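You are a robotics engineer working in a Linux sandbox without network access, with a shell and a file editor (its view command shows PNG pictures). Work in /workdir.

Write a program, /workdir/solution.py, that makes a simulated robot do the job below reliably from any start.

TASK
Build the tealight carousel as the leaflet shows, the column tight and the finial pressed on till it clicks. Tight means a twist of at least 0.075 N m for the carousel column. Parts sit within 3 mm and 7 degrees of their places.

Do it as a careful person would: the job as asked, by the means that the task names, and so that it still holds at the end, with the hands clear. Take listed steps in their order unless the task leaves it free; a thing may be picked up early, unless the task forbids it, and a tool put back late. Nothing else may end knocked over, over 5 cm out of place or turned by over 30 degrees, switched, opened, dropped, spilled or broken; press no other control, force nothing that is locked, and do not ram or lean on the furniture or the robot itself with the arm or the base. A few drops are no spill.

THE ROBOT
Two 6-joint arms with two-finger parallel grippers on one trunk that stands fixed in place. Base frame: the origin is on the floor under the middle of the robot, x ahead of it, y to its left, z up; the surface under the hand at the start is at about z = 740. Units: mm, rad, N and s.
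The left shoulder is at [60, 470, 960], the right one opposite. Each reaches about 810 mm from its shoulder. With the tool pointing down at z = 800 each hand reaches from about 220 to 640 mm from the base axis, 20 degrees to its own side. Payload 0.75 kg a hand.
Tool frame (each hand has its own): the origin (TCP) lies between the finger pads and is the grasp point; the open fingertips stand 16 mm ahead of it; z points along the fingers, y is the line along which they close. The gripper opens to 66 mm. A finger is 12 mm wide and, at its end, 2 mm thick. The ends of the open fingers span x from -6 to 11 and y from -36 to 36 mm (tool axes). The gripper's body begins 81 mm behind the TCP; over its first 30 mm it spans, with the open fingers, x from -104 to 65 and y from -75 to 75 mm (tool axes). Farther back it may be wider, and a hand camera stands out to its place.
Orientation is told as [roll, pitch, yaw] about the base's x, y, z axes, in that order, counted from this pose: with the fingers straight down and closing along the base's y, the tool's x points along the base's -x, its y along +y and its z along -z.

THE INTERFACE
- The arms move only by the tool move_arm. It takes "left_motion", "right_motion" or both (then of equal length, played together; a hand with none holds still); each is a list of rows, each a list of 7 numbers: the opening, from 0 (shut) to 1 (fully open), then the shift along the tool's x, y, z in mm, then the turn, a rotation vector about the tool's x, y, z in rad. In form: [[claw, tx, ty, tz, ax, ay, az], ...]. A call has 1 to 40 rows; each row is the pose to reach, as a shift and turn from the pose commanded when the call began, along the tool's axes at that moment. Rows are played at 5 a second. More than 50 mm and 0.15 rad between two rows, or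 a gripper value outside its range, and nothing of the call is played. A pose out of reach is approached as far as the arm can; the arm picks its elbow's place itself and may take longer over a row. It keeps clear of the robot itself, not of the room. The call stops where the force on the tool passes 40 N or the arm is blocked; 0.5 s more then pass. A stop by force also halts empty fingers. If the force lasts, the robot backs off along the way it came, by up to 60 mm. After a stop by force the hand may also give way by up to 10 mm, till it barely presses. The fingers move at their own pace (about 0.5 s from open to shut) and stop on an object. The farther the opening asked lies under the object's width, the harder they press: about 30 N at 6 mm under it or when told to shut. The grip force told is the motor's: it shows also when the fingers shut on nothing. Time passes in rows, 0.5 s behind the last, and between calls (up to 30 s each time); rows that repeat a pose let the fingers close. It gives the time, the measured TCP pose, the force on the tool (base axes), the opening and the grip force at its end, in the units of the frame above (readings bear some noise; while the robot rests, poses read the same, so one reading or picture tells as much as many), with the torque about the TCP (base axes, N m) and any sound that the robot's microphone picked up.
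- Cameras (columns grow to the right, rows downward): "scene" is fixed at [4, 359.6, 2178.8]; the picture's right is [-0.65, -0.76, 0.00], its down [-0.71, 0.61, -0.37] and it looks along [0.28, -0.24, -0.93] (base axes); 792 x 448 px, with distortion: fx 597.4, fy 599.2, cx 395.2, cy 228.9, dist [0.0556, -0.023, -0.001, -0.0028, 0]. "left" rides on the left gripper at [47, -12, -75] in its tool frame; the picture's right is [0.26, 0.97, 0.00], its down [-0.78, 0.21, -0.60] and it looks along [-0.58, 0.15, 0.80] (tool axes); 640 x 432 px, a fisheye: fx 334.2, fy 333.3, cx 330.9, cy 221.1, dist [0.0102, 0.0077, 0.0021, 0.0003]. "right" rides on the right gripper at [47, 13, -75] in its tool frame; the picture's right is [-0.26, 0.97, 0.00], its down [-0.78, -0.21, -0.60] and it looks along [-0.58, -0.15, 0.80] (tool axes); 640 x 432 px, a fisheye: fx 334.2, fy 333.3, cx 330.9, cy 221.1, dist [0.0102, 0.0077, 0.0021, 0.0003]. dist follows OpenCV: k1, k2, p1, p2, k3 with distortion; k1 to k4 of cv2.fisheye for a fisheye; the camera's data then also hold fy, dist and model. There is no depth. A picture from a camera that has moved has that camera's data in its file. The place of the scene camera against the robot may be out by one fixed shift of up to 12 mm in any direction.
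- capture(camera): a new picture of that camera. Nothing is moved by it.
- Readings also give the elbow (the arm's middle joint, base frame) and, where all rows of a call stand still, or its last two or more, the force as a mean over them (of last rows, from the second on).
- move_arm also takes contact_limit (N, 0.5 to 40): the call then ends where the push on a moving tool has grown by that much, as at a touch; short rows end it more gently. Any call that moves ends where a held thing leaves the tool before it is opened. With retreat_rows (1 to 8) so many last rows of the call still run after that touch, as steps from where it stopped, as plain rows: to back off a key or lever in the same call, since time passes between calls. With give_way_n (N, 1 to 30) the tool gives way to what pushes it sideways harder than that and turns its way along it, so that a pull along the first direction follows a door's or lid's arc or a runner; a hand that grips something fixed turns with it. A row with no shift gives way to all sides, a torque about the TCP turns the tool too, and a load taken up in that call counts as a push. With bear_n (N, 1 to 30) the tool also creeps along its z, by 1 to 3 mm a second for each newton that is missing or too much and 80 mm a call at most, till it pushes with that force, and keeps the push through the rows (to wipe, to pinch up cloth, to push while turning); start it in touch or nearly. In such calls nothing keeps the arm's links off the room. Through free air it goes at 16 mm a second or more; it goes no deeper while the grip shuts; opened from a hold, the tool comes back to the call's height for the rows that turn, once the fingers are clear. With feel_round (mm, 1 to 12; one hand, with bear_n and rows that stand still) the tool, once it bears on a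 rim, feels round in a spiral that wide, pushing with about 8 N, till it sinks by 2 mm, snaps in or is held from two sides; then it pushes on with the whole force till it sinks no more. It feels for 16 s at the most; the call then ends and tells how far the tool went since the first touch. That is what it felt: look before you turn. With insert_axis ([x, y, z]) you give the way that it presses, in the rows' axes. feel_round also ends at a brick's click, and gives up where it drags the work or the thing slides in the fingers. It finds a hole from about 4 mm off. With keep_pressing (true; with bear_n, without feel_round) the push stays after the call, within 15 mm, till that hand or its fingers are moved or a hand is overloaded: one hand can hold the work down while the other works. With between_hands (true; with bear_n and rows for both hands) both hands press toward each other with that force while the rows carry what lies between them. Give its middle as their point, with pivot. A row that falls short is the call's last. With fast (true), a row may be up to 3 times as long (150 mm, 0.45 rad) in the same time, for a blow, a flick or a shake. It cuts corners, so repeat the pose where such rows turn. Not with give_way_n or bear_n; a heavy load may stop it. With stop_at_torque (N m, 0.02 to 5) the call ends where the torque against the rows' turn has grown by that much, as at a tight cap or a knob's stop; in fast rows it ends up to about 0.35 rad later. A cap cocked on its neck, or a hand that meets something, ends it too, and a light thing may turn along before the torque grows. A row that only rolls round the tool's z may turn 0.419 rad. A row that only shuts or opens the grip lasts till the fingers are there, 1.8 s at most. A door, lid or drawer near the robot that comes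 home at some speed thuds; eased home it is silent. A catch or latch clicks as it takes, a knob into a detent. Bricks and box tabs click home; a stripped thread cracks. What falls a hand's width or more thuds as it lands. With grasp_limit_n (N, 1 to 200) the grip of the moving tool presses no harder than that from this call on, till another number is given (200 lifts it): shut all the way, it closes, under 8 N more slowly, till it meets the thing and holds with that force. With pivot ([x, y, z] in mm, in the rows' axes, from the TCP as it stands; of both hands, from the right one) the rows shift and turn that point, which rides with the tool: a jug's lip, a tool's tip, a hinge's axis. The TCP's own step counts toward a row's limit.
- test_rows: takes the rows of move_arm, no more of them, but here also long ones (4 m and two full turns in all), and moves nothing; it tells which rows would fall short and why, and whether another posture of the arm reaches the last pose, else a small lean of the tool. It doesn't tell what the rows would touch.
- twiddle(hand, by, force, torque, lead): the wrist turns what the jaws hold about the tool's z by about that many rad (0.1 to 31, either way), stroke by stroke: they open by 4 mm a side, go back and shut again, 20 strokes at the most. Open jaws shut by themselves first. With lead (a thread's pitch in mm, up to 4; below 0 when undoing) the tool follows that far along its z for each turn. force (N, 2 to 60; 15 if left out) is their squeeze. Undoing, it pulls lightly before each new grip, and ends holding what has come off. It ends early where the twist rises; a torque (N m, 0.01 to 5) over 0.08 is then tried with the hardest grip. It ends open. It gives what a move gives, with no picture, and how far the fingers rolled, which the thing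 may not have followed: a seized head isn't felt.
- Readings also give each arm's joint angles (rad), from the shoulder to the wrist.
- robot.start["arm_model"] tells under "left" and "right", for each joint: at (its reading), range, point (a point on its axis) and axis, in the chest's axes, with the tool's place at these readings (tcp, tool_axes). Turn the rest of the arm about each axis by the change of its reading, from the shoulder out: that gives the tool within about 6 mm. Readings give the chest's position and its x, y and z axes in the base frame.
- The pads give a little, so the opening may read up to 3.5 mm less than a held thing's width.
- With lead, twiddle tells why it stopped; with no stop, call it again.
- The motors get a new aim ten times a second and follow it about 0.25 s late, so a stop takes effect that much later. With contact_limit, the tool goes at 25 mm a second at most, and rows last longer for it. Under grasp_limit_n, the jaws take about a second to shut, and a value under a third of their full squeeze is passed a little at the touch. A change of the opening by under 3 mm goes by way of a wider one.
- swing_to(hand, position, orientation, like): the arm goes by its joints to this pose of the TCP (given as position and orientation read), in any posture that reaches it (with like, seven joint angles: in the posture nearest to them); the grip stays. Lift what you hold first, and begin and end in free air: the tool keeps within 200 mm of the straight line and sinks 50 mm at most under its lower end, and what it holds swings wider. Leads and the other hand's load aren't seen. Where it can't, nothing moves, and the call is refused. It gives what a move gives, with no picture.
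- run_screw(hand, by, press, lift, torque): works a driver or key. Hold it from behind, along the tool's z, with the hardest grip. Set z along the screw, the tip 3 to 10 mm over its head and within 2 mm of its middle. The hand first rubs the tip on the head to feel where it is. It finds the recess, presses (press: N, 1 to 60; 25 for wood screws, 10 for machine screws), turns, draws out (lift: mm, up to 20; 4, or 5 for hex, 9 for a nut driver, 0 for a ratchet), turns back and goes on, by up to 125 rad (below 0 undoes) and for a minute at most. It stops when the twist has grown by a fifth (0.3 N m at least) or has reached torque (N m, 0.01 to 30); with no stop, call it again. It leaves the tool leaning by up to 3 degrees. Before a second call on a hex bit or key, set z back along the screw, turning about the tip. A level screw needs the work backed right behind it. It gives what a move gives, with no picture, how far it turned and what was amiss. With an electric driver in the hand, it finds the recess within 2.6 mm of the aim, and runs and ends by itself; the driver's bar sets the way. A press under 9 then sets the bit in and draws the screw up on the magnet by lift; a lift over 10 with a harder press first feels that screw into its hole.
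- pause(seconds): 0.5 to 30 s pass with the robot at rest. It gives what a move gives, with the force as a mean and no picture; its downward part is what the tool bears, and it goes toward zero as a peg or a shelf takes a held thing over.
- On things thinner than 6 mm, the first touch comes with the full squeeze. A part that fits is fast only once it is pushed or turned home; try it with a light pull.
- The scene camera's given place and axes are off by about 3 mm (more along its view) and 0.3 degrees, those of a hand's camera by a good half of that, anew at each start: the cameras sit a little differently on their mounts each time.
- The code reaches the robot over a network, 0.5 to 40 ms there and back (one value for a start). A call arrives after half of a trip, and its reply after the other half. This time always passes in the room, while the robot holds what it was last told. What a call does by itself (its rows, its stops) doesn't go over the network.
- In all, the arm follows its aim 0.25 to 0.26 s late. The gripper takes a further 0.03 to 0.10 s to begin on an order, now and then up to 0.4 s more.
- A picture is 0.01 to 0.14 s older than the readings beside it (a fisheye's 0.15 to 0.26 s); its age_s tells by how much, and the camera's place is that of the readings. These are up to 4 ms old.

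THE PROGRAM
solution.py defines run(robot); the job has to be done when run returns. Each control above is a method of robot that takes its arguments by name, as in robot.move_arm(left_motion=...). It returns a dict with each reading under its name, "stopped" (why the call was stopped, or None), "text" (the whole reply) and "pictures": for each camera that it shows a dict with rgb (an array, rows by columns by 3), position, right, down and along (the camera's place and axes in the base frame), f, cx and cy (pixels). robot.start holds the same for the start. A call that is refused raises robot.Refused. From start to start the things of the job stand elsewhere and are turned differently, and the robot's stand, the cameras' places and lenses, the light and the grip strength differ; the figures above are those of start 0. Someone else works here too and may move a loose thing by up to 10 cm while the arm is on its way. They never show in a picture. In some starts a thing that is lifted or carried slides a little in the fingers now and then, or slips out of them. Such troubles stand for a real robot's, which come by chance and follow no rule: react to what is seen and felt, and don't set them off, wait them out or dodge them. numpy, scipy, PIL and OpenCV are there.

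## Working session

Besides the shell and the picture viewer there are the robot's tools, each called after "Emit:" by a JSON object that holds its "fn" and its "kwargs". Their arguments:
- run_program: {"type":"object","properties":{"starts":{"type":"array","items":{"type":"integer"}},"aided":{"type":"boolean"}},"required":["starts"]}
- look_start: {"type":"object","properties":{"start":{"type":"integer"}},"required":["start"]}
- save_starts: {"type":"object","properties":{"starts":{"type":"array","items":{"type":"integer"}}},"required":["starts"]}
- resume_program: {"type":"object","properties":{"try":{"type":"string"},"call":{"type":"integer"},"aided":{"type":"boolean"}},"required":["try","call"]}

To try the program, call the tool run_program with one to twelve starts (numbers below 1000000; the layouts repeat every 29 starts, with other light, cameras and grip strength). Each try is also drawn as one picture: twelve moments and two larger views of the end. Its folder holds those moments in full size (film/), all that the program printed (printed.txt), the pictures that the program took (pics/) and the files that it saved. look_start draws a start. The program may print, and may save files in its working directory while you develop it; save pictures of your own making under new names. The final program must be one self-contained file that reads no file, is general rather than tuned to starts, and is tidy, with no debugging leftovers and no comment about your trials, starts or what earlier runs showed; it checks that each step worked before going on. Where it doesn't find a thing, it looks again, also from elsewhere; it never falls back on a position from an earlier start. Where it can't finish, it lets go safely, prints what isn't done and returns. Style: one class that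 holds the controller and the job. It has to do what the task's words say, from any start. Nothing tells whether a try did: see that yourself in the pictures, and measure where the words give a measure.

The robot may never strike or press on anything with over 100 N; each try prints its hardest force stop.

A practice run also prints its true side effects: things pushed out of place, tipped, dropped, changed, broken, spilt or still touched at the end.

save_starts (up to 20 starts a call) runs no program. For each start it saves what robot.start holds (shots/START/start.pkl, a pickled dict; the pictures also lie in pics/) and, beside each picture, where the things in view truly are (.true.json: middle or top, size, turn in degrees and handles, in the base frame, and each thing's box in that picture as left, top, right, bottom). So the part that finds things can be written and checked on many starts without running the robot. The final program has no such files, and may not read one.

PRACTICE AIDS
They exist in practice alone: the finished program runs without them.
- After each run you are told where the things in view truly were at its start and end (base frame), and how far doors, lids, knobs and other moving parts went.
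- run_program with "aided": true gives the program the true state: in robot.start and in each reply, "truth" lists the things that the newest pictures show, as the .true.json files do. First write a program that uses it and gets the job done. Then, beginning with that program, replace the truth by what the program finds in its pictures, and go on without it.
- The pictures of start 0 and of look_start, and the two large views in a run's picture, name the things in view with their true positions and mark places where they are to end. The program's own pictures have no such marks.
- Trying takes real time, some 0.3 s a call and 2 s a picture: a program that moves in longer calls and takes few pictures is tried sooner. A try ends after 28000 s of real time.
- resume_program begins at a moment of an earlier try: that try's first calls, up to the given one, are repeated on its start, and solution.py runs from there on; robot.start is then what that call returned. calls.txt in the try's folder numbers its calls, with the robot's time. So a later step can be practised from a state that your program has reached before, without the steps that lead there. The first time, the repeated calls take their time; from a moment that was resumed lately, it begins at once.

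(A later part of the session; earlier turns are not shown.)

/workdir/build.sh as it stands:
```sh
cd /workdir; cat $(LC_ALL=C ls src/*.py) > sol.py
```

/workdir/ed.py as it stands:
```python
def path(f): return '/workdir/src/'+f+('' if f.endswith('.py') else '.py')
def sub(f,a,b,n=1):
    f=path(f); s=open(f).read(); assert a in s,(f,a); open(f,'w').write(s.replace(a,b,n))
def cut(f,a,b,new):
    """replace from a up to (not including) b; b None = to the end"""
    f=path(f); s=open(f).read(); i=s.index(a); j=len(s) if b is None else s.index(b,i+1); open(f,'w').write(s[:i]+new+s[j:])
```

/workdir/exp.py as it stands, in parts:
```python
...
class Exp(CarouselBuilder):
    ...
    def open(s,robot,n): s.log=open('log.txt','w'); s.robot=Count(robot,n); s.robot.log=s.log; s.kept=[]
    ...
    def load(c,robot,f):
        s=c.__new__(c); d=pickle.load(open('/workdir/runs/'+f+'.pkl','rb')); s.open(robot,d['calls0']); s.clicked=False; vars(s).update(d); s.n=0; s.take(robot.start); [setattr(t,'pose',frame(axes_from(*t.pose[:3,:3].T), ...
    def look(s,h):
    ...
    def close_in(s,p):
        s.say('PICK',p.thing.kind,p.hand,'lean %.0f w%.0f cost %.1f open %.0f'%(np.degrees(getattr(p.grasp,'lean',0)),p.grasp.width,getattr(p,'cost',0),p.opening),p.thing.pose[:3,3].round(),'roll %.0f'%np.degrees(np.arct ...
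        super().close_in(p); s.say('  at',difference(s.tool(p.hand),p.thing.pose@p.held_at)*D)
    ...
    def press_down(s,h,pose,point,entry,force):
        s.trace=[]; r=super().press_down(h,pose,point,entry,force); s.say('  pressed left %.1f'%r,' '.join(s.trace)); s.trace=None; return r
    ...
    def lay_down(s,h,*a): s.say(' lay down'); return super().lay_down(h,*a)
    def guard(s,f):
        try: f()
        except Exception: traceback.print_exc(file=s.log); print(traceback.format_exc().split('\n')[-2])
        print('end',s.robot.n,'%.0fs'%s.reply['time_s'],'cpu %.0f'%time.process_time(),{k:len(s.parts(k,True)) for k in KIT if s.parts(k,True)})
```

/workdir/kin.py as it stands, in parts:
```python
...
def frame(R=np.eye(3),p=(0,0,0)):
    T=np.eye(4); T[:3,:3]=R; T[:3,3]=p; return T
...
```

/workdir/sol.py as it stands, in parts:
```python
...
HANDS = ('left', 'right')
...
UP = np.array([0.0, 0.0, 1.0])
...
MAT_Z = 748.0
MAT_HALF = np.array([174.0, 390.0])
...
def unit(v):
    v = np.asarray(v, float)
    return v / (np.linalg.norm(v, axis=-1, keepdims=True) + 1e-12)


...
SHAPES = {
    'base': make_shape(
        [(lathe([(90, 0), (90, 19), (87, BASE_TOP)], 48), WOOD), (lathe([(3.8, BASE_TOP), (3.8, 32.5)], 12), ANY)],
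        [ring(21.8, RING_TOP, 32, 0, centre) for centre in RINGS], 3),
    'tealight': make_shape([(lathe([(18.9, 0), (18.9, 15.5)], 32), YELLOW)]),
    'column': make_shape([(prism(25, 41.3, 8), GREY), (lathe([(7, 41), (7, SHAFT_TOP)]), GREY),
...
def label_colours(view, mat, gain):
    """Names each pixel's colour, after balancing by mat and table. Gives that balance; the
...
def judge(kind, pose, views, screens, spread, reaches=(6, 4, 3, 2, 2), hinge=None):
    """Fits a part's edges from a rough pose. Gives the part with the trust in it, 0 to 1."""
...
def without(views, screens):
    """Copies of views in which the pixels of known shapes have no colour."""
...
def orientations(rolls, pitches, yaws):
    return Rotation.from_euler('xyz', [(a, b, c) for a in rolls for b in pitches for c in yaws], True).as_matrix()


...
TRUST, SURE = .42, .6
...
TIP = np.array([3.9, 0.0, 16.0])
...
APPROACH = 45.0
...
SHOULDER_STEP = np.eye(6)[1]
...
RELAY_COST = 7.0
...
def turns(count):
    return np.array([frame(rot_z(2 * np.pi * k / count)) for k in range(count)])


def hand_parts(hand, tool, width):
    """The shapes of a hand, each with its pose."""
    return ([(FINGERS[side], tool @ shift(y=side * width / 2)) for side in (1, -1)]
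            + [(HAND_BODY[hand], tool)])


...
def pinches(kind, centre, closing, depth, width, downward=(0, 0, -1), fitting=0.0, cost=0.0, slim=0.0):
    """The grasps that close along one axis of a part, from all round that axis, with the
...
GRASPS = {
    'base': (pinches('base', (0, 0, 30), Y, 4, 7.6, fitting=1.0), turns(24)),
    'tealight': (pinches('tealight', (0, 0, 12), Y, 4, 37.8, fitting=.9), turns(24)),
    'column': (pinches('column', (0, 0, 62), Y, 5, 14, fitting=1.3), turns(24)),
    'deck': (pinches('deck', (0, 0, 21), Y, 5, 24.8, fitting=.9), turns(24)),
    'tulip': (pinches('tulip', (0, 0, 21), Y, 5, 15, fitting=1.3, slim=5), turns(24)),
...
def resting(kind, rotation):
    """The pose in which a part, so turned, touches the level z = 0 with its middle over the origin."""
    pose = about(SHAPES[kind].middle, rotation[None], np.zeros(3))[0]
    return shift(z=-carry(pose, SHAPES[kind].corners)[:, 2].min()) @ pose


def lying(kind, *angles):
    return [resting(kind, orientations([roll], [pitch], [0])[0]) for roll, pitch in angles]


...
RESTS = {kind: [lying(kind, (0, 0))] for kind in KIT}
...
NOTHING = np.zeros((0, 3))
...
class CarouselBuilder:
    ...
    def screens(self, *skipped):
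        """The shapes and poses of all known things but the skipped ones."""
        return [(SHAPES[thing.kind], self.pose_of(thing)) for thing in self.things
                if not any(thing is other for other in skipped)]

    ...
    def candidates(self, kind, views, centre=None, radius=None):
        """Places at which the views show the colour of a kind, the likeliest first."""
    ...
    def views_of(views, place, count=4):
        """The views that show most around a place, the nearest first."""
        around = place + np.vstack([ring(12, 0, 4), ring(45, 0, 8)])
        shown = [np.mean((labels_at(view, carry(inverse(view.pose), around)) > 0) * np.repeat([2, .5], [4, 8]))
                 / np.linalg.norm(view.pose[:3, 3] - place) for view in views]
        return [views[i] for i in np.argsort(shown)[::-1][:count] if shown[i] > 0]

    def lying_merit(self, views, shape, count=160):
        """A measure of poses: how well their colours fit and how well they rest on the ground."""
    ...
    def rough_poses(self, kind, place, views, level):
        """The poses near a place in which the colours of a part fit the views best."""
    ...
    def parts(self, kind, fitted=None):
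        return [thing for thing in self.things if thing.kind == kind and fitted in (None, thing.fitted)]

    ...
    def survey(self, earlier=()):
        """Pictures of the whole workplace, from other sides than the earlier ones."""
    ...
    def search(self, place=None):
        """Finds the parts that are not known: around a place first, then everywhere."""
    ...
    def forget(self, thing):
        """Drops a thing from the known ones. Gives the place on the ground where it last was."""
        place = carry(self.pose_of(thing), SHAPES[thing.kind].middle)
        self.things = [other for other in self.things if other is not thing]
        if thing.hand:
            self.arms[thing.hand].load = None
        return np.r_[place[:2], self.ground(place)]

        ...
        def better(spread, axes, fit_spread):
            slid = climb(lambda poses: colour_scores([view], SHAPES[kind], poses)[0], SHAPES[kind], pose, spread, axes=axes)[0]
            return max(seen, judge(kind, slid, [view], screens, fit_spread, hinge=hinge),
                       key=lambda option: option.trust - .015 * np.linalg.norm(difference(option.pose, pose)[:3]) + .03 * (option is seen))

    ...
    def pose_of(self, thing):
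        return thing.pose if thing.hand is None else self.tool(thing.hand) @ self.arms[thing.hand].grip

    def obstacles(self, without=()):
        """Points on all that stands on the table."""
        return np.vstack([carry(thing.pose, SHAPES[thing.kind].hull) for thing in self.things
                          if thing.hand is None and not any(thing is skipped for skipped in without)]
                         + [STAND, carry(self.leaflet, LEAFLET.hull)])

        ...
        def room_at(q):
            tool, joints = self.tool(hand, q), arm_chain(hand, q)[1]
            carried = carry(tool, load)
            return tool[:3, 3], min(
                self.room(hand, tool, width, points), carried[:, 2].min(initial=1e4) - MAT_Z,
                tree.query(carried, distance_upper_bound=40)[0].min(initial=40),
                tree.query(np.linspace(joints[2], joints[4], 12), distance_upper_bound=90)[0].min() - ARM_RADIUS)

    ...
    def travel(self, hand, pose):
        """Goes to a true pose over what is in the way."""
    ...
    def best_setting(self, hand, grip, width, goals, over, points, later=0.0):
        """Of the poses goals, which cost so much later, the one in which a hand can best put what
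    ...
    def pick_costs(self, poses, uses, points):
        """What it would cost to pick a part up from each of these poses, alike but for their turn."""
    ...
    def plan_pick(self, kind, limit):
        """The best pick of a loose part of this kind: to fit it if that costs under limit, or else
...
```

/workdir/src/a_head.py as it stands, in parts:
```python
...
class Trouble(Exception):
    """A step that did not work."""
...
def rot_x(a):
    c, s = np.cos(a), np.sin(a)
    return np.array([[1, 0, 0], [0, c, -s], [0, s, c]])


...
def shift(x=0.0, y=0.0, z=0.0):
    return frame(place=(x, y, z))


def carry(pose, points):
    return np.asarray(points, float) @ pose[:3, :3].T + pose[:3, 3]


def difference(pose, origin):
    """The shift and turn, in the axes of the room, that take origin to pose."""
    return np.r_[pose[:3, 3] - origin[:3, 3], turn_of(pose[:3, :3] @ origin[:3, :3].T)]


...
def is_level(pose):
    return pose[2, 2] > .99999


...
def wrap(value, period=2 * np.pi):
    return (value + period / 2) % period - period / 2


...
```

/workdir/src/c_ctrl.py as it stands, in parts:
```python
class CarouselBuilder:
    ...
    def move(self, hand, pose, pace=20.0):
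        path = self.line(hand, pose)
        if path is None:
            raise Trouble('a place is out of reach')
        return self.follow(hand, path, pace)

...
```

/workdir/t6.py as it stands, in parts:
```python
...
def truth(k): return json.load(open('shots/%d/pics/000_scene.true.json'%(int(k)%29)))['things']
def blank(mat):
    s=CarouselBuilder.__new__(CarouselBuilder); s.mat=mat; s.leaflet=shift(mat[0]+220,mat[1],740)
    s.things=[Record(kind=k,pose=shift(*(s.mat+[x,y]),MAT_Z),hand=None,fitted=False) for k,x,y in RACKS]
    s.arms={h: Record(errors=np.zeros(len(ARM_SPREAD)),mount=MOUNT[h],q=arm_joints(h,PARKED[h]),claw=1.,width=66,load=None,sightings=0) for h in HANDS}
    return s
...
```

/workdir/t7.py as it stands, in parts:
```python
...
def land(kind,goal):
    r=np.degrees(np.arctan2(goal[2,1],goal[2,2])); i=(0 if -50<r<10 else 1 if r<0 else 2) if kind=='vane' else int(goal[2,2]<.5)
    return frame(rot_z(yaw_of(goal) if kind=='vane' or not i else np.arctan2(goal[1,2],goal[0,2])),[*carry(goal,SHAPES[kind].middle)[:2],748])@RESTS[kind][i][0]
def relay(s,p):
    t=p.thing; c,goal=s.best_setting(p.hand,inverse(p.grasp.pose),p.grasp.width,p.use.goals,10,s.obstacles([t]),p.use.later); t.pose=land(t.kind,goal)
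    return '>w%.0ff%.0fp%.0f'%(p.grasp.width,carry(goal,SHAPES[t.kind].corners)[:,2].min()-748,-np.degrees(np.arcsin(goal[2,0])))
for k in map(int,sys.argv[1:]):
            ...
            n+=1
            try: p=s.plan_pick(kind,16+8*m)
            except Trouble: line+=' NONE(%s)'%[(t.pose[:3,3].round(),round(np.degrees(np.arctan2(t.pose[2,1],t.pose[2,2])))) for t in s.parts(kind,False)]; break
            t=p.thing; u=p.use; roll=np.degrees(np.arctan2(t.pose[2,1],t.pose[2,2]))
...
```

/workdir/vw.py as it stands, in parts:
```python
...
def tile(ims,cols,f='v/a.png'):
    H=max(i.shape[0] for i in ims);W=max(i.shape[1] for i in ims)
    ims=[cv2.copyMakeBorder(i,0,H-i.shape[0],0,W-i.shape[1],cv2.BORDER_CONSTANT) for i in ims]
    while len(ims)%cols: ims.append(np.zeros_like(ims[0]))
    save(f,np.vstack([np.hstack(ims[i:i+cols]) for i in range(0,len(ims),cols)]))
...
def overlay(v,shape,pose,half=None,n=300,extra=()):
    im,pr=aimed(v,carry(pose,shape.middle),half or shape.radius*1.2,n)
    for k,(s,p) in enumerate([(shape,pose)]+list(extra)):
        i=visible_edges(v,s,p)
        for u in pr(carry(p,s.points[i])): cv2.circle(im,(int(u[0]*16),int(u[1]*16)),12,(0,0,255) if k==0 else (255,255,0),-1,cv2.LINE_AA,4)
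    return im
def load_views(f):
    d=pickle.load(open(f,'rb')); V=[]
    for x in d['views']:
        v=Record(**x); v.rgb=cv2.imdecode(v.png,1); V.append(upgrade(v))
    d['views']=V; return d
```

View /workdir/v/a.png

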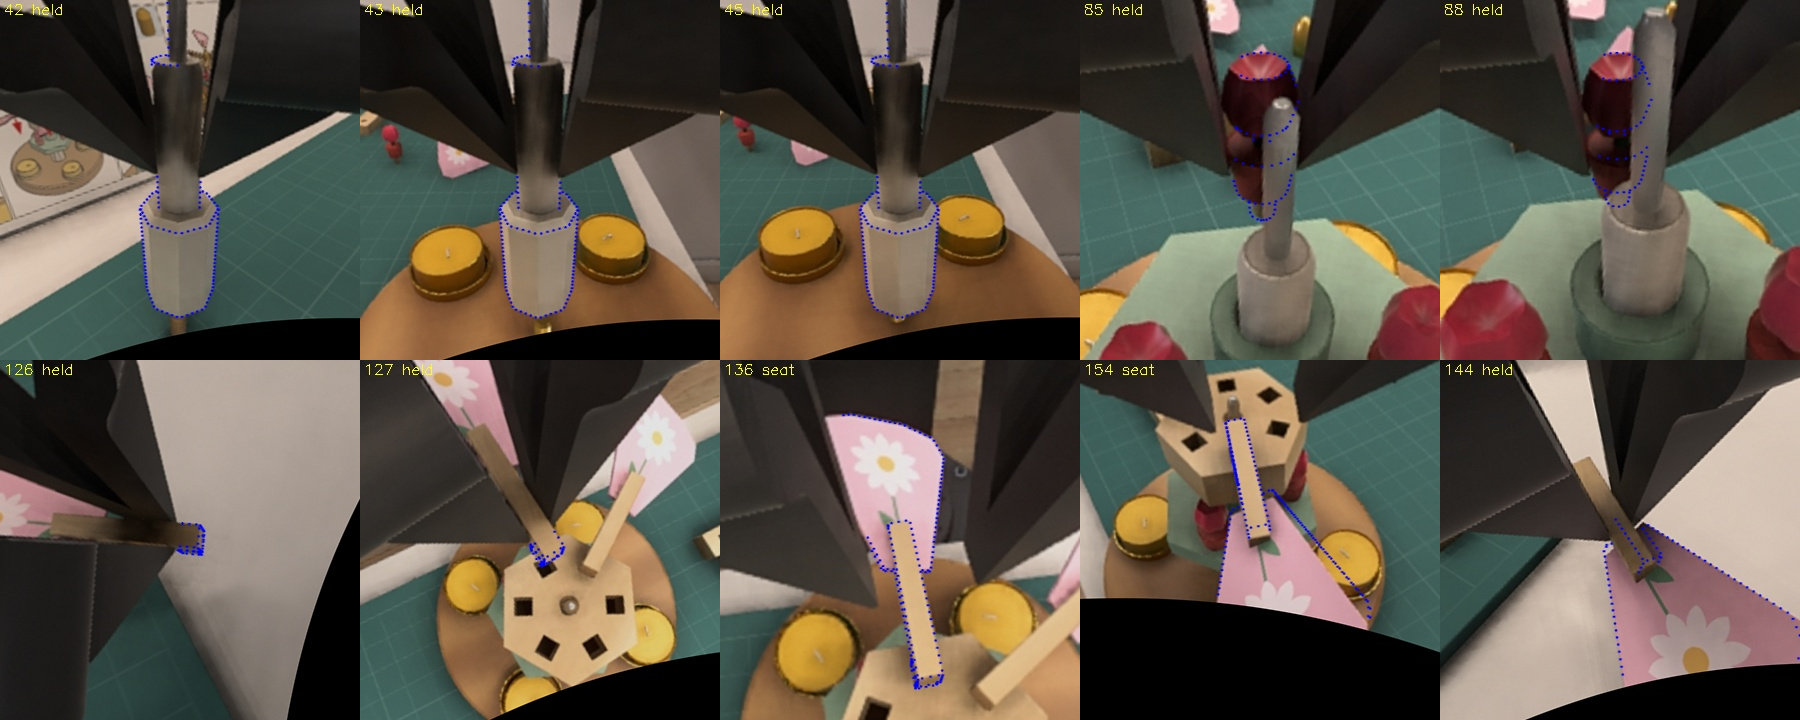

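```bash
cd /workdir && cat > /tmp/a.py <<'E'
import sys; sys.path.insert(0,'/workdir')
from sol import *
V=SHAPES['vane'].corners
for com in ([32,0,5.4],[24,0,5.]):
    P=V-com
    def h(u): return (-(P@u.T)).max(0)
    def land(u):
        for i in range(400):
            a=unit(np.cross(u,[1,.1,0])); b=np.cross(u,a); c=unit(u+.015*(np.cos(np.arange(72)*np.pi/36)[:,None]*a+np.sin(np.arange(72)*np.pi/36)[:,None]*b))
            k=h(c).argmin()
            if h(c)[k]>=h(u[None])[0]: break
            u=c[k]
        return np.degrees(np.arctan2(u[1],u[2])),h(u[None])[0]
    print('com',com); print('     '+''.join('%9d'%r for r in range(-180,180,15)))
    for p in (-60,-40,-25,-13,0,11,25,40,60):
        print('%4d '%p+''.join('%5.0f/%-3.0f'%(land(u)[0],h(u[None])[0]) for r in range(-180,180,15) for u in [orientations([r],[p],[0])[0][2]]))
E
python /tmp/a.py
```

```text
com [32, 0, 5.4]
          -180     -165     -150     -135     -120     -105      -90      -75      -60      -45      -30      -15        0       15       30       45       60       75       90      105      120      135      150      165
 -60   165/36   165/36   165/36   -89/36   -89/35   -89/35   -88/34   -88/35   -89/37   -88/38   -88/39   -32/40   -29/40    91/40    91/39    90/38    90/37    92/35    92/34    90/35   139/35   139/36   138/36   165/36 
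 -40   165/29   165/30   165/30  -133/30   -89/29   -88/28   -89/26   -88/29   -88/32   -31/34   -31/36   -28/37   -32/37   -29/37    90/36    92/34    91/32    91/29    90/26   138/28   139/29   138/30   139/30   165/30 
 -25   165/22   165/23   165/23  -137/22   -88/22   -88/20   -88/19   -89/22   -89/26   -31/29   -32/31   -29/32   -28/32   -30/32    91/31    91/29    91/26    92/22    91/19   138/20   139/22   138/22   139/23   165/23 
 -13   165/16   165/16   165/16  -137/16   -89/16   -88/15   -88/12   -88/16   -32/20   -31/23   -31/25   -28/27   -29/27   -29/27   -29/25    91/23    91/20    90/16    91/12   138/13   139/15   139/16   139/16   165/16 
   0   165/14   165/19   165/23   165/25   -88/26   -89/25   -88/22   -73/18   -32/13   -31/15   -32/18   -28/19   -29/19   -32/19   -29/20    91/23    91/24    91/24    94/22   139/19   139/15   139/9    139/8    165/8  
  11   165/22   165/27   165/31   165/33   -89/33   -89/32   -89/30   -32/26   -31/21   -32/15   -31/12   -29/14   -30/19   -30/24   -30/28    91/31    91/32    95/32   139/30   139/27   138/22   138/18   138/13   165/17 
  25   165/33   165/37   165/40   165/41   -89/42   -89/41   -89/39   -31/36   -31/31   -32/27   -30/23   -31/25   -31/30   -30/34   -30/37    91/39    91/40    90/40   139/39   139/37   139/33   138/29   138/25   165/28 
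  40   165/42   165/45   165/48   165/49   -88/50   -88/49   -68/47   -32/44   -32/41   -32/37   -28/34   -30/36   -31/39   -30/43   -29/46   -28/48    91/48    91/48   138/47   139/45   139/42   139/38   139/37   139/38 
  60   138/50   138/52   165/54   165/54   -88/55   -31/54   -31/53   -32/51   -32/49   -28/48   -30/47   -30/47   -28/49   -28/50   -30/52   -28/53    92/54   138/54   139/53   138/52   139/50   139/49   138/48   138/49 
com [24, 0, 5.0]
          -180     -165     -150     -135     -120     -105      -90      -75      -60      -45      -30      -15        0       15       30       45       60       75       90      105      120      135      150      165
 -60   165/29   164/29   165/29   -89/29   -89/28   -89/28   -89/27   -89/28   -88/30   -89/31   -89/32   -89/33  -153/33    90/33    90/32    90/31    90/30    91/28    90/27    91/28    90/28   139/29   138/29   165/29 
 -40   165/25   165/25   165/25   -89/25   -89/24   -89/23   -90/21   -89/24   -89/27   -90/29   -89/31   -32/32   -32/32   -33/32    91/31    91/29    90/27    90/24    90/21    91/23   139/24   138/25   138/25   165/25 
 -25   165/19   165/20   165/20  -132/19   -89/18   -88/17   -89/15   -90/19   -89/22   -59/25   -46/27   -33/28   -32/28   -32/28    90/27    90/25    90/22    90/19    90/15    91/17   139/18   138/19   138/20   165/20 
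 -13   165/14   165/15   165/15  -134/14   -89/14   -89/13   -88/11   -89/14   -89/18   -88/21   -38/23   -32/24   -32/24   -32/24    91/23    90/21    90/18    90/14    90/11   138/12   138/13   139/14   139/15   165/15 
   0   165/14   165/20   165/23  -135/26   -88/26   -89/25   -89/22   -88/18   -60/13   -59/15   -32/18   -33/19   -32/19   -32/19    90/20    90/23    90/24    91/24    90/22   139/19   138/15   139/9    139/8    165/8  
  11   165/24   165/29   165/32   165/35   -89/35   -89/34   -89/32   -88/27   -59/22   -46/17   -33/13   -32/15   -32/20   -32/25   -32/29    90/32    90/33    90/33    91/32   138/28   139/24   139/19   138/15   165/19 
  25   165/36   165/40   165/43  -141/45   -89/45   -89/45   -89/42   -89/39   -61/35   -36/30   -32/26   -32/28   -33/33   -32/37   -32/40    91/42    90/44    90/44    90/42   139/40   139/37   139/32   138/29   139/31 
  40   165/47   165/51   165/53   165/55   -88/55   -89/54   -89/52   -59/50   -47/46   -32/42   -33/39   -32/41   -32/44   -32/48   -32/51    91/52    90/53    90/53   101/52   138/50   139/47   139/44   138/42   138/44 
  60   138/57   138/59   165/61   165/62   -89/62   -89/61   -60/60   -32/58   -32/56   -32/55   -32/53   -33/54   -32/55   -33/57   -32/59   -32/60    90/61    90/61   138/60   138/59   139/57   138/56   138/55   138/56 
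```

```bash
cd /workdir && cat ed.py && cat > /tmp/e.py <<'E'
import sys; sys.path.insert(0,'/workdir')
from ed import sub,cut
sub('b4_reach',"""            found.append(Record(pose=pose, width=width, lean=lean, fits=abs(lean) < fitting, cost=cost + slim * end_on,
                                approach=max(APPROACH, TIP[2] + 14 - between.min())))
    return found


X, Y = np.eye(3)[:2]
""","""            found.append(Record(pose=pose, held=pose, width=width, least=width - 4, lean=lean, fits=abs(lean) < fitting,
                                cost=cost + slim * end_on, approach=max(APPROACH, TIP[2] + 14 - between.min())))
    return found


def bar_pinches(x, roll):
    \"\"\"The grasps across a vane's bar at x that close at the angle roll to its narrow way. A
    slight roll does not last: the vane turns in the fingers till they hold its flats.\"\"\"
    closing = rot_x(roll) @ Y
    found = pinches('vane', (x, 0, 6.4), closing, 2.5, np.abs(closing) @ [0, 6.7, 12.8], rot_x(roll) @ UP,
                    cost=3 * abs(np.sin(2 * roll)))
    for grasp in found:
        grasp.least = 3.0
        if abs(closing[1]) > .6:
            grasp.held = shift(z=6.4) @ frame(rot_x(-wrap(roll, np.pi))) @ shift(z=-6.4) @ grasp.pose
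    return found


X, Y = np.eye(3)[:2]
""")
sub('b4_reach',"""             + [grasp for roll in (np.radians([30, 42, 60, 90, 120, 150]) + [[0], [np.pi]]).ravel()
                for grasp in pinches('vane', (18, 0, 6.4), rot_x(roll) @ Y, 3, np.abs(rot_x(roll) @ Y) @ [0, 6.7, 12.8],
                                     rot_x(roll) @ UP, cost=3 * abs(np.sin(2 * roll)))], turns(1)),""",
"""             + [grasp for x, roll in ((18, 30), (18, 60), (18, 90), (25, 110), (25, 120), (18, 150))
                for side in (0, 180) for grasp in bar_pinches(x, np.radians(roll + side))], turns(1)),""")
sub('b4_reach',"width=25.0, cost=0.0, approach=APPROACH)","width=25.0, least=21.0, approach=APPROACH)")
sub('b4_reach',"(-15, 3), (0, 3), *(","(-15, 3), (0, 3), (12, 8), *(")
sub('b4_reach',"lying('vane', (-87, -13), *(","lying('vane', (-87, -13), (-110, -13), *(")
sub('b4_reach',"SHOULDER_STEP = np.eye(6)[1]\n","SHOULDER_STEP = np.eye(6)[1]\nSIDE_STEPS = np.array([[.07, -.02, 0, 0, 0, 0], [-.07, -.02, 0, 0, 0, 0], [0, 0, -.15, 0, 0, 0], [0, -.12, .15, 0, 0, 0]])\n")
E
python /tmp/e.py; grep -n "RELAY_COST\|\.goals\|\.later\|goals=" src/*.py exp.py t7.py
```

```text
def path(f): return '/workdir/src/'+f+('' if f.endswith('.py') else '.py')
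def sub(f,a,b,n=1):
    f=path(f); s=open(f).read(); assert a in s,(f,a); open(f,'w').write(s.replace(a,b,n))
def cut(f,a,b,new):
    """replace from a up to (not including) b; b None = to the end"""
    f=path(f); s=open(f).read(); i=s.index(a); j=len(s) if b is None else s.index(b,i+1); open(f,'w').write(s[:i]+new+s[j:])
src/b4_reach.py:17:RELAY_COST = 7.0
src/d_plan.py:185:        return {hand: [Record(grasp=grasp, goals=None, cost=self.best_setting(
src/d_plan.py:226:                    laid[hand].append(Record(grasp=grasp, goals=poses @ release, later=later, cost=RELAY_COST + 3 + cost))
src/f_job.py:86:            self.lay_down(pick.hand, pick.use.goals, pick.use.later)
src/f_job.py:111:        if pick.use.goals is not None:
src/f_job.py:112:            self.lay_down(hand, pick.use.goals, pick.use.later)
t7.py:6:    t=p.thing; c,goal=s.best_setting(p.hand,inverse(p.grasp.pose),p.grasp.width,p.use.goals,10,s.obstacles([t]),p.use.later); t.pose=land(t.kind,goal)
t7.py:21:            if kind=='vane' or p.cost>12 or u.goals is not None: line+=' %s%.0f'%(p.hand[0].upper(),p.cost)+('@%.0f'%roll if kind=='vane' else '')
t7.py:22:            if u.goals is None:
```

```bash
cd /workdir && cat > /tmp/e.py <<'E'
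import sys; sys.path.insert(0,'/workdir')
from ed import sub,cut
sub('b4_reach',"RELAY_COST = 7.0","RELAY_COST = 6.0")
cut('d_plan',"    def relays(","    def plan_pick(",'''    def landings(self, kind, kept_free=()):
        """For each way in which a part may rest: the poses on the roomiest spots of the mat, outside
        the discs kept_free, in which it may be laid down so, and what that costs later."""
        breadth = np.linalg.norm(carry(RESTS[kind][0][0], SHAPES[kind].corners)[:, :2], axis=1).max()
        spots = self.mat + np.mgrid[-140:141:35, -300:301:40].reshape(2, -1).T
        room = cKDTree(self.obstacles()[:, :2]).query(spots)[0] - breadth
        for centre, reach in kept_free:
            room = np.minimum(room, np.linalg.norm(spots - centre, axis=1) - reach - breadth)
        room *= (np.abs(spots - self.mat) < MAT_HALF - breadth - 8).all(1)
        poses = [shift(*spots[i], MAT_Z) @ YAWS for i in np.argsort(-room)[:40] if room[i] > 15]
        if not poses:
            raise Trouble(f'there is no room for the {kind}')
        return [Record(rests=rests, poses=np.vstack(poses), later=10.0 * i) for i, rests in enumerate(RESTS[kind])]

    def best_release(self, hand, kind, grip, width, landing, points):
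        """The best pose in which a hand can let go of what it holds by grip for a landing, with its cost."""
        options = []
        for rest in landing.rests:
            tool = landing.poses[0] @ rest @ inverse(grip)
            for fall in FALLS if tool[2, 2] < -.05 else ():
                if self.room(hand, shift(z=fall) @ tool, width + 14, NOTHING) > 4:
                    drop = (fall + carry(rest, SHAPES[kind].middle)[2]) / 8 if kind == 'vane' else 2 * fall
                    options.append((drop + 3 * (1 + tool[2, 2]), shift(z=fall) @ rest))
                    break
        if not options:
            return np.inf, None
        cost, release = min(options, key=lambda option: option[0])
        more, goal = self.best_setting(hand, grip, width, landing.poses @ release, 10, points, landing.later)
        return cost + more, goal

    def relays(self, kind, uses, kept_free=()):
        """The grasps by which a hand can lay a part down so that it can be picked up for one of
        these uses, at once or after it has been laid down once more."""
        landings, points = self.landings(kind, kept_free), self.obstacles()
        laid = {hand: [] for hand in HANDS}
        for landing in landings:
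            later = self.pick_costs(landing.poses @ landing.rests[0], {hand: uses[hand] + laid[hand] for hand in HANDS}, points)
            if kind != 'vane' and is_level(landing.rests[0]):
                later = later.reshape(-1, len(YAWS)).min(1).repeat(len(YAWS))
            landing.later = later
            for hand, grasp in product(HANDS, GRASPS[kind][0]) if later.min() < np.inf else ():
                cost = self.best_release(hand, kind, inverse(grasp.held), grasp.width, landing, points)[0]
                laid[hand].append(Record(grasp=grasp, landings=landings, cost=RELAY_COST + cost))
        return laid

''')
sub('d_plan',"Record(grasp=grasp, goals=None,","Record(grasp=grasp, landings=None,")
sub('a_head',"import time\n","import time\nfrom itertools import product\n")
sub('b4_reach',"NOTHING = np.zeros((0, 3))","YAWS, FALLS = turns(12), (0, 7, 14, 21, 28)\nNOTHING = np.zeros((0, 3))")
cut('d_plan',"        ends, best = [room_at(arm.q)","    def travel(",'''        def exits(q):
            return ([(lift, [q - lift * SHOULDER_STEP]) for lift in (0, .06, .12, .2, .3, .45)]
                    + [(.5, [q + step, q + step - .3 * SHOULDER_STEP]) for step in SIDE_STEPS])

        ends, best = [room_at(arm.q), room_at(goal)], (-np.inf, 0, None)
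        for _, corners in sorted(((a + b + max(a, b), [arm.q, *out, *back[::-1], goal])
                                  for (a, out), (b, back) in product(exits(arm.q), exits(goal))), key=lambda way: way[0]):
            samples = np.vstack([np.linspace(a, b, int(np.abs((b - a) * [25, 25, 20, 10, 10, 6]).max()) + 2)[1:]
                                 for a, b in zip(corners, corners[1:])])
            spare = least = np.inf
            for q in samples[np.argsort(np.arange(len(samples)) % 4, kind='stable')]:
                place, room = room_at(q)
                least = min(least, room)
                spare = min(spare, room - min(22, *(free - 2 + .2 * np.linalg.norm(place - end) for end, free in ends)))
                if spare <= min(best[0], 0):
                    break
            if spare > 0:
                return corners[1:]
            best = max(best, (spare, least, corners[1:]), key=lambda option: option[0])
        if best[1] < min(0, *(free - 4 for _, free in ends)):
            raise Trouble('the way is blocked')
        return best[2]

''')
cut('e_hand',"    def lay_down(","    def press_down(",'''    def lay_down(self, hand, landings):
        """Lays a hand's load down for the best of the landings, or else as it is held, and looks how it lies."""
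        arm = self.arms[hand]
        thing, points = arm.load, self.obstacles()
        as_held = Record(rests=[resting(thing.kind, self.pose_of(thing)[:3, :3])], poses=landings[0].poses,
                         later=min(np.min(landing.later) for landing in landings) + 45)
        _, goal = min((self.best_release(hand, thing.kind, arm.grip, arm.width, landing, points)
                       for landing in landings + [as_held]), key=lambda option: option[0])
        if goal is None:
            raise Trouble(f'there is no place for the {thing.kind}')
        pose = goal @ inverse(arm.grip)
        self.travel(hand, shift(z=25) @ pose)
        self.move(hand, shift(z=-1) @ pose, 5)
        self.release(hand)
        self.search(self.forget(thing))

''')
sub('e_hand',"""@ inverse(pick.held_at)
        arm.load, arm.grasp, thing.hand = thing, pick.grasp, hand
""","""@ inverse(pick.held_at)
        arm.grip = arm.grip @ pick.grasp.pose @ inverse(pick.grasp.held)
        arm.load, arm.grasp, arm.seen_at, thing.hand = thing, pick.grasp, np.inf, hand
""")
sub('e_hand',"return (3 if 7 < grasp.width < 14.5 and grasp.cost else grasp.width - 4) < self.arms[hand].width","return grasp.least < self.arms[hand].width")
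sub('c_ctrl',"load=None, grasp=None, grip=None)","load=None, grasp=None, grip=None, seen_at=np.inf)")
sub('e_hand',"TIP, pose[:3, 2], 4)","TIP, pose[:3, 2], 4 if back else 7)")
sub('c_ctrl',"elif count and -2 < ahead < 1.2 and","elif count and -2.5 < ahead < 1.2 and")
sub('c_ctrl',"0 if -2 < ahead < .8 else","0 if -2.5 < ahead < .8 else")
sub('e_hand',"carry(self.tool(hand), TIP)) > 3:","carry(self.tool(hand), TIP)) > 3.5:")
cut('f_job',"                kind = arm.load.kind\n","            elif arm.load:","                self.lay_down(hand, self.landings(arm.load.kind))\n")
sub('f_job',"pick.use.goals, pick.use.later","pick.use.landings",2)
sub('f_job',"pick.use.goals is not None","pick.use.landings")
sub('cf_find',"""        if seen.trust > TRUST:
            arm.grip = inverse(view.tool) @ seen.pose
        return seen.trust > TRUST""","""        if seen.trust > TRUST:
            arm.grip, arm.seen_at = inverse(view.tool) @ seen.pose, arm.width
        return seen.trust > TRUST or unchanged""")
sub('cf_find',"""        if seen.count < 15:
            return True
""","""        if seen.count < 15:
            return True
        unchanged = (abs(arm.width - arm.seen_at) < .4 and seen.agreement > .35
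                     and np.linalg.norm(difference(seen.pose, pose)[:3]) < 1.5)
""")
E
python /tmp/e.py; sh build.sh; sed -i "s/getattr(getattr(p,'use',0),'goals',None) is not None/getattr(getattr(p,'use',0),'landings',None)/" exp.py
python - <<'E'
s=open('/workdir/t7.py').read()
s=s.replace("c,goal=s.best_setting(p.hand,inverse(p.grasp.pose),p.grasp.width,p.use.goals,10,s.obstacles([t]),p.use.later)","c,goal=min((s.best_release(p.hand,t.kind,inverse(p.grasp.held),p.grasp.width,l,s.obstacles([t])) for l in p.use.landings),key=lambda o:o[0])")
s=s.replace("u.goals is not None","u.landings").replace("u.goals is None","not u.landings").replace("0 if -50<r<10 else 1 if r<0 else 2","0 if -50<r<20 else 1 if r<0 else 2 if r<110 else 3")
s=s.replace("'>w%.0ff%.0fp%.0f'%(p.grasp.width,","'>g%.0ff%.0fp%.0f'%(np.degrees(np.arctan2(p.grasp.pose[2,1],p.grasp.pose[1,1]))%180,")
open('/workdir/t7.py','w').write(s)
E
(python t7.py 4 21 5 > /tmp/o1 2>&1 &) ; python t7.py 7 26 11; sleep 20; cat /tmp/o1
```

```text
7 mat [457.   4.] base [361.  -6.] te8>g0f0p-0 te8>g0f0p-0 | tu l-12 l-12 l-48 | va L4@-0 R4@-32 L8@-1 R18@-33>g60f0p11 R5@-32 L18@-87>g90f7p4 L5@-32 NONE([(array([ 394., -293.,  757.]), 114)]) 45s
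26 mat [514. -56.] base [412.  -6.] te8>g0f0p-0 va15>g90f7p4 | tu l-12 l-24 l-24 | va L5@-32 L8@-32 L14@-40 R18@-87>g90f7p4 R5@-32 R20@-87>g90f7p4 R8@-32 R28@-87>g60f0p11 R9@-32 41s
11 mat [506. -44.] base [404.  -6.] te9>g0f0p-0 te8>g0f0p-0 te9>g0f0p-0 | te(8) | tu l-12 l-24 l-24 | va R10@-47 L5@-28 R8@-29 L9@4 R19@-36>g60f0p11 R6@-32 L52@-33>g30f0p11 L10@-32 28s
4 mat [490.   7.] base [388. -18.] te9>g0f0p-0 | tu l-12 l-12 l-24 | va R4@5 L4@-0 R6@-32 R18@-32>g60f0p11 R5@-32 L46@139>g60f7p-13 L27@93>g120f7p8 L6@-32 L51@138>g60f7p-13 L31@93>g120f7p8 L10@-32 66s
21 mat [452.  -9.] base [356.  -6.] te8>g0f0p-0 | tu l-12 l-24 l-24 | va L4@-6 R8@-2 L8@-2 R18@-87>g90f7p4 R5@-32 L26@-87>g60f0p11 L5@-32 R45@138>g60f7p-13 R26@93>g110f21p8 R7@-32 60s
```

```bash
cd /workdir && cat > /tmp/a.py <<'E'
import sys; sys.path.insert(0,'/workdir')
from t6 import *
np.set_printoptions(precision=2,suppress=True,linewidth=170)
f=sorted(glob.glob('runs/03[01]_start7/survey.pkl'))[-1]
d=load_views(f); V=d['views']
mat,things,L=pickle.load(open('v/stock7.pkl','rb')); s=blank(mat); s.things=things; s.leaflet=L
g={h:np.ones(3,np.float32) for h in HANDS}
for v in V: g[v.hand]=label_colours(v,s.mat,g[v.hand])
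t=[t for t in things if t.kind=='vane'][-1]; print(t.pose[:3,3]-[*mat,748],Rotation.from_matrix(t.pose[:3,:3]).as_euler('xyz',True),t.trust)
ims=[overlay(v,SHAPES['vane'],t.pose,n=400) for v in s.views_of(V,carry(t.pose,SHAPES['vane'].middle),4)]
tile(ims,4)
print([x for x in truth(7) if 'vane' in x['name']])
E
python /tmp/a.py
```

```text
Traceback (most recent call last):
  File "/tmp/a.py", line 4, in <module>
    f=sorted(glob.glob('runs/03[01]_start7/survey.pkl'))[-1]
      ~~~~~~~~~~~~~~~~~~~~~~~~~~~~~~~~~~~~~~~~~~~~~~~~~~^^^^
IndexError: list index out of range
```

View /workdir/v/a.png

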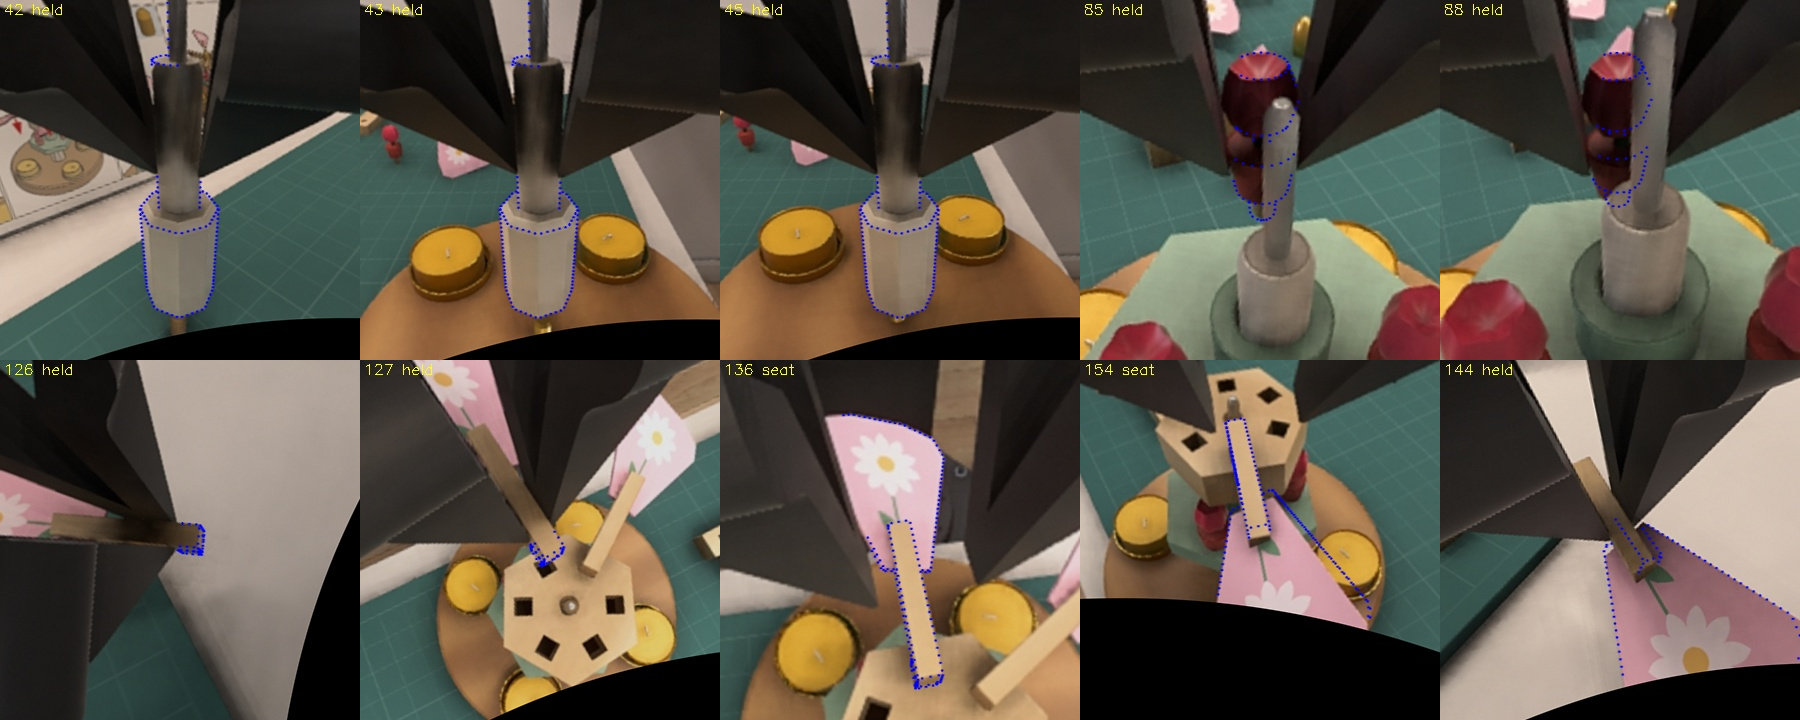

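```bash
cd /workdir && cat t6all.sh; ls runs/*_start7/survey.pkl; sed -i "s#runs/03\[01\]_start7#runs/*_start7#" /tmp/a.py; python /tmp/a.py | cut -c1-900
```

```text
cd /workdir; (python t6.py '0*' 0 1 2 3 4 5 6 7 8 9 10 11 12 13 > v/g1.txt 2>&1 & python t6.py '0*' 14 15 17 19 20 21 22 23 24 25 26 27 28 > v/g2.txt 2>&1; wait); cat v/g1.txt v/g2.txt | sed 's/ L \[.*\])\]//' | cut -c1-220
runs/008_start7/survey.pkl
[ -62.67 -296.83    9.19] [ 114.06  -10.08 -142.25] 0.5186926060132951
[{'name': 'vane hub', 'centre': [512.0, -175.0, 758.0], 'size': [54.0, 62.0, 20.0], 'yaw': 77.0, 'tilt': 0, 'foot_top_z': [748.0, 768.0], 'box': [379, 153, 403, 176]}, {'name': 'card vane', 'centre': [405.0, 315.0, 769.0], 'size': [91.0, 45.0, 33.0], 'yaw': 0.0, 'tilt': 0, 'foot_top_z': [752.0, 785.0], 'box': [264, 323, 285, 341]}, {'name': 'card vane', 'centre': [516.0, 412.0, 754.0], 'size': [91.0, 45.0, 33.0], 'yaw': -6.0, 'tilt': 88, 'foot_top_z': [721.0, 786.0], 'box': [204, 323, 239, 356]}, {'name': 'card vane', 'centre': [403.0, 192.0, 770.0], 'size': [91.0, 45.0, 33.0], 'yaw': -102.0, 'tilt': 7, 'foot_top_z': [747.0, 792.0], 'box': [319, 287, 341, 302]}, {'name': 'card vane', 'centre': [639.0, -355.0, 751.0], 'size': [91.0, 45.0, 33.0], 'yaw': -47.0, 'tilt': 37, 'foot_top_z': [713.0, 790.0], 'box': [390, 77, 409, 105]}, {'name': 'card vane', 'centre': [481.0, -429.0, 747.0], 'siz
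```

View /workdir/v/a.png

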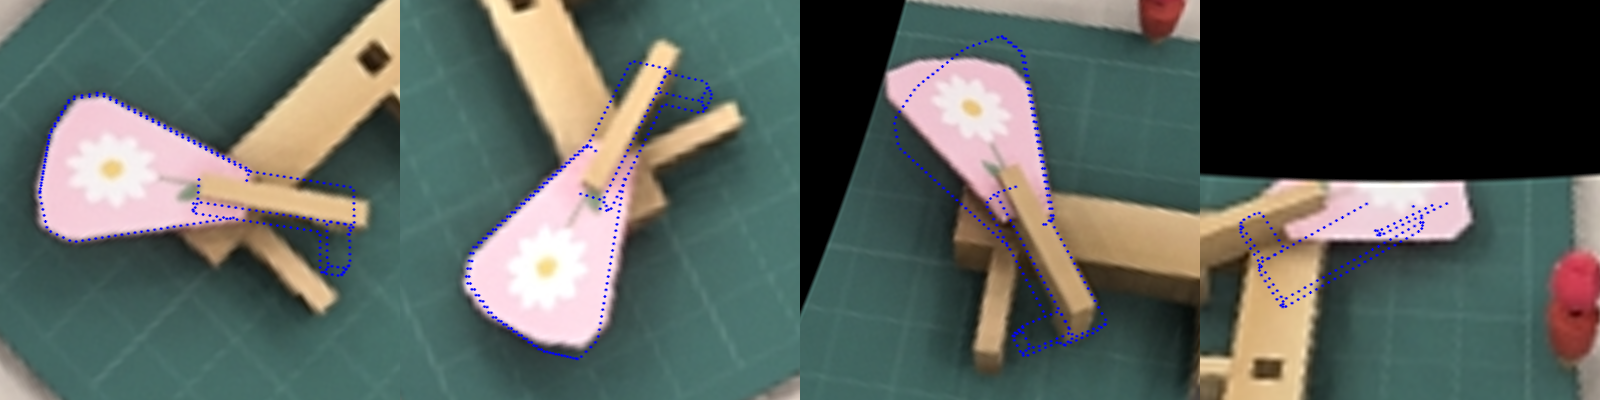

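```bash
cd /workdir && python t6.py '0*' 7 3 | cut -c1-400; cat > /tmp/a.py <<'E'
import sys; sys.path.insert(0,'/workdir')
from t6 import *
np.set_printoptions(precision=2,suppress=True,linewidth=170)
print([(x['centre'],x['yaw'],x['tilt']) for x in truth(7) if 'card' in x['name']])
d=load_views('runs/008_start7/survey.pkl'); V=d['views']; print(len(V))
mat,things,L=pickle.load(open('v/stock7.pkl','rb')); s=blank(mat); s.things=things; s.leaflet=L
g={h:np.ones(3,np.float32) for h in HANDS}
for v in V: g[v.hand]=label_colours(v,s.mat,g[v.hand]); v.screens=hand_parts(v.hand,v.tool,v.width)[:2]
t=[t for t in things if t.kind=='vane'][-1]; print(t.pose[:3,3]-[*mat,748],Rotation.from_matrix(t.pose[:3,:3]).as_euler('xyz',True),t.trust)
s.things.remove(t) if 0 else s.forget(t)
W=without(V,s.screens()); pl=s.candidates('vane',W); print(pl[:3]); vs=s.views_of(W,pl[0]); m=s.lying_merit(vs,SHAPES['vane'])
for p in s.rough_poses('vane',pl[0],vs,False):
    j=judge('vane',p,vs,s.screens(),FREE); print(p[:3,3],Rotation.from_matrix(p[:3,:3]).as_euler('xyz',True),m(p[None]),'->',j.pose[:3,3],Rotation.from_matrix(j.pose[:3,:3]).as_euler('xyz',True),'%.2f %.2f %.2f'%(j.trust,j.agreement,j.share))
E
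python /tmp/a.py
```

```text
7 9 L [236. -11.] -12 0.88 [array([115., 150.])] va52(e6 t114/0 a0.49 s0.56) [] 17s
3 12 L [233. -30.] 6 0.89 [array([115., 150.])]  [] 22s
[([405.0, 315.0, 769.0], 0.0, 0), ([516.0, 412.0, 754.0], -6.0, 88), ([403.0, 192.0, 770.0], -102.0, 7), ([639.0, -355.0, 751.0], -47.0, 37), ([481.0, -429.0, 747.0], -160.0, 34), ([357.0, -317.0, 769.0], -145.0, 0)]
12
[ -62.67 -296.83    9.19] [ 114.06  -10.08 -142.25] 0.5186926060132951
[array([ 342.92, -340.05,  762.  ]), array([526.92, 431.95, 764.  ]), array([558.92, 431.95, 754.  ])]
[ 391.33 -288.87  762.3 ] [  -9.17    2.4  -143.96] [1230.9] -> [ 392.88 -289.34  765.33] [  -1.73   -0.42 -144.78] 0.80 0.85 0.76
[ 389.6  -289.39  761.84] [ -22.56    6.48 -146.36] [1163.63] -> [ 392.81 -289.27  765.24] [  -2.06   -0.39 -144.74] 0.80 0.85 0.76
[ 386.47 -296.86  779.66] [ 165.55   13.37 -145.83] [1059.41] -> [ 389.35 -292.96  782.45] [ 171.07   11.22 -144.89] 0.66 0.60 0.73
[ 387.78 -292.89  763.48] [ 153.31    2.94 -142.8 ] [1054.31] -> [ 387.96 -291.57  770.07] [ 155.26    4.61 -141.62] 0.50 0.40 0.62
[ 384.62 -297.43  793.36] [ 169.67   20.92 -144.3 ] [1042.85] -> [ 389.15 -294.5   792.29] [ 173.24   17.17 -145.57] 0.67 0.61 0.75
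```

```bash
cd /workdir && cat > /tmp/e.py <<'E'
import sys; sys.path.insert(0,'/workdir')
from ed import sub,cut
sub('d_plan',"""        to lay it down better. A part that the growing carousel would cover goes first.\"\"\"""","""        to lay it down better; None if there is none. A part that the growing carousel would cover goes first.\"\"\"""")
sub('d_plan',"laid[hand] for hand in HANDS})\n            if pick:","laid[hand] for hand in HANDS}, limit + 54)\n            if pick:")
sub('d_plan',"        raise Trouble(f'no {kind} can be grasped' if loose else f'no {kind} is found')\n","        return None\n")
sub('f_job',"""        hand, thing = pick.hand, pick.thing
""","""        if not pick:
            for thing in self.parts(kind, False):
                self.search(self.forget(thing))
            raise Trouble(f'no {kind} can be grasped')
        hand, thing = pick.hand, pick.thing
""")
E
python /tmp/e.py; sh build.sh
python - <<'E'
s=open('/workdir/exp.py').read()
s=s.replace("vars(s).update(d); s.n=0;","vars(s).update(d); [vars(a).setdefault('seen_at',np.inf) for a in s.arms.values()]; s.n=0;")
open('/workdir/exp.py','w').write(s)
s=open('/workdir/t7.py').read()
s=s.replace("try: p=s.plan_pick(kind,16+8*m)\n            except Trouble:","p=s.plan_pick(kind,16+8*m)\n            if not p:")
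open('/workdir/t7.py','w').write(s)
E
cat > res.sh <<'E'
# usage: res.sh RUN mN [method]
cat > /workdir/solution.py <<F
import sys; sys.path.insert(0,'/workdir')
from exp import *
def run(robot):
    s=Exp.load(robot,'$1/$2'); s.guard(s.${3:-go_on})
F
grep "MARK $2 " /workdir/runs/$1/log.txt
E
sh res.sh 033_start33 m16
```

```text
697/1014s MARK m16 add vane
```

Emit:
{"fn": "resume_program", "kwargs": {"try": "033_start33", "call": 697}}

```text
start 33: the program ran to its end; ended at 1376 s after 111 calls; force stops 0; side effects: none; picture: runs/034_start33/film.png
truly, at the start (base frame, mm): beeswax tealight middle [343.0, 144.0, 756.0], turned 105.0 degrees; beeswax tealight middle [405.0, -14.0, 756.0], turned 103.0 degrees; beeswax tealight middle [358.0, -288.0, 756.0], turned 81.0 degrees; beeswax tealight middle [341.0, 219.0, 756.0], turned -142.0 degrees; carousel base middle [573.0, -14.0, 764.0], turned 173.0 degrees; green deck middle [707.0, 309.0, 758.0], turned -12.0 degrees; wooden tulip middle [406.0, -393.0, 759.0], turned 168.0 degrees; wooden tulip middle [713.0, -371.0, 759.0], turned -118.0 degrees; wooden tulip middle [362.0, -366.0, 767.0], turned 102.0 degrees; vane hub middle [661.0, -256.0, 758.0], turned -3.0 degrees; card vane middle [463.0, 422.0, 750.0], turned 6.0 degrees; card vane middle [477.0, 278.0, 760.0], turned 102.0 degrees; card vane middle [575.0, 434.0, 750.0], turned 22.0 degrees; card vane middle [618.0, -445.0, 747.0], turned -122.0 degrees; card vane middle [488.0, -203.0, 761.0], turned 152.0 degrees; card vane middle [529.0, -345.0, 755.0], turned -110.0 degrees
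truly, at the end (base frame, mm): beeswax tealight middle [389.0, 71.0, 778.0], turned 24.0 degrees; beeswax tealight middle [348.0, -9.0, 778.0], turned -161.0 degrees; beeswax tealight middle [428.0, -50.0, 778.0], turned -153.0 degrees; beeswax tealight middle [469.0, 30.0, 778.0], turned -83.0 degrees; carousel base middle [408.0, 10.0, 764.0], turned 153.0 degrees; green deck middle [408.0, 11.0, 827.0], turned -34.0 degrees; wooden tulip middle [384.0, -1.0, 837.0], turned -39.0 degrees; wooden tulip middle [428.0, 18.0, 833.0], turned 9.0 degrees; wooden tulip middle [176.0, 10.0, 53.0], turned 22.0 degrees; vane hub middle [408.0, 10.0, 870.0], turned 8.0 degrees; card vane middle [532.0, 204.0, 759.0], turned -34.0 degrees; card vane middle [372.0, 58.0, 879.0], turned 127.0 degrees; card vane middle [609.0, 283.0, 759.0], turned -4.0 degrees; card vane middle [594.0, 3.0, 762.0], turned -50.0 degrees; card vane middle [363.0, -74.0, 773.0], turned 55.0 degrees; card vane middle [349.0, 3.0, 878.0], turned -172.0 degrees
sol.Trouble: no try worked
end 808 1376s cpu 140 {'base': 1, 'tealight': 4, 'column': 1, 'deck': 1, 'tulip': 3, 'hub': 1, 'vane': 4}
```

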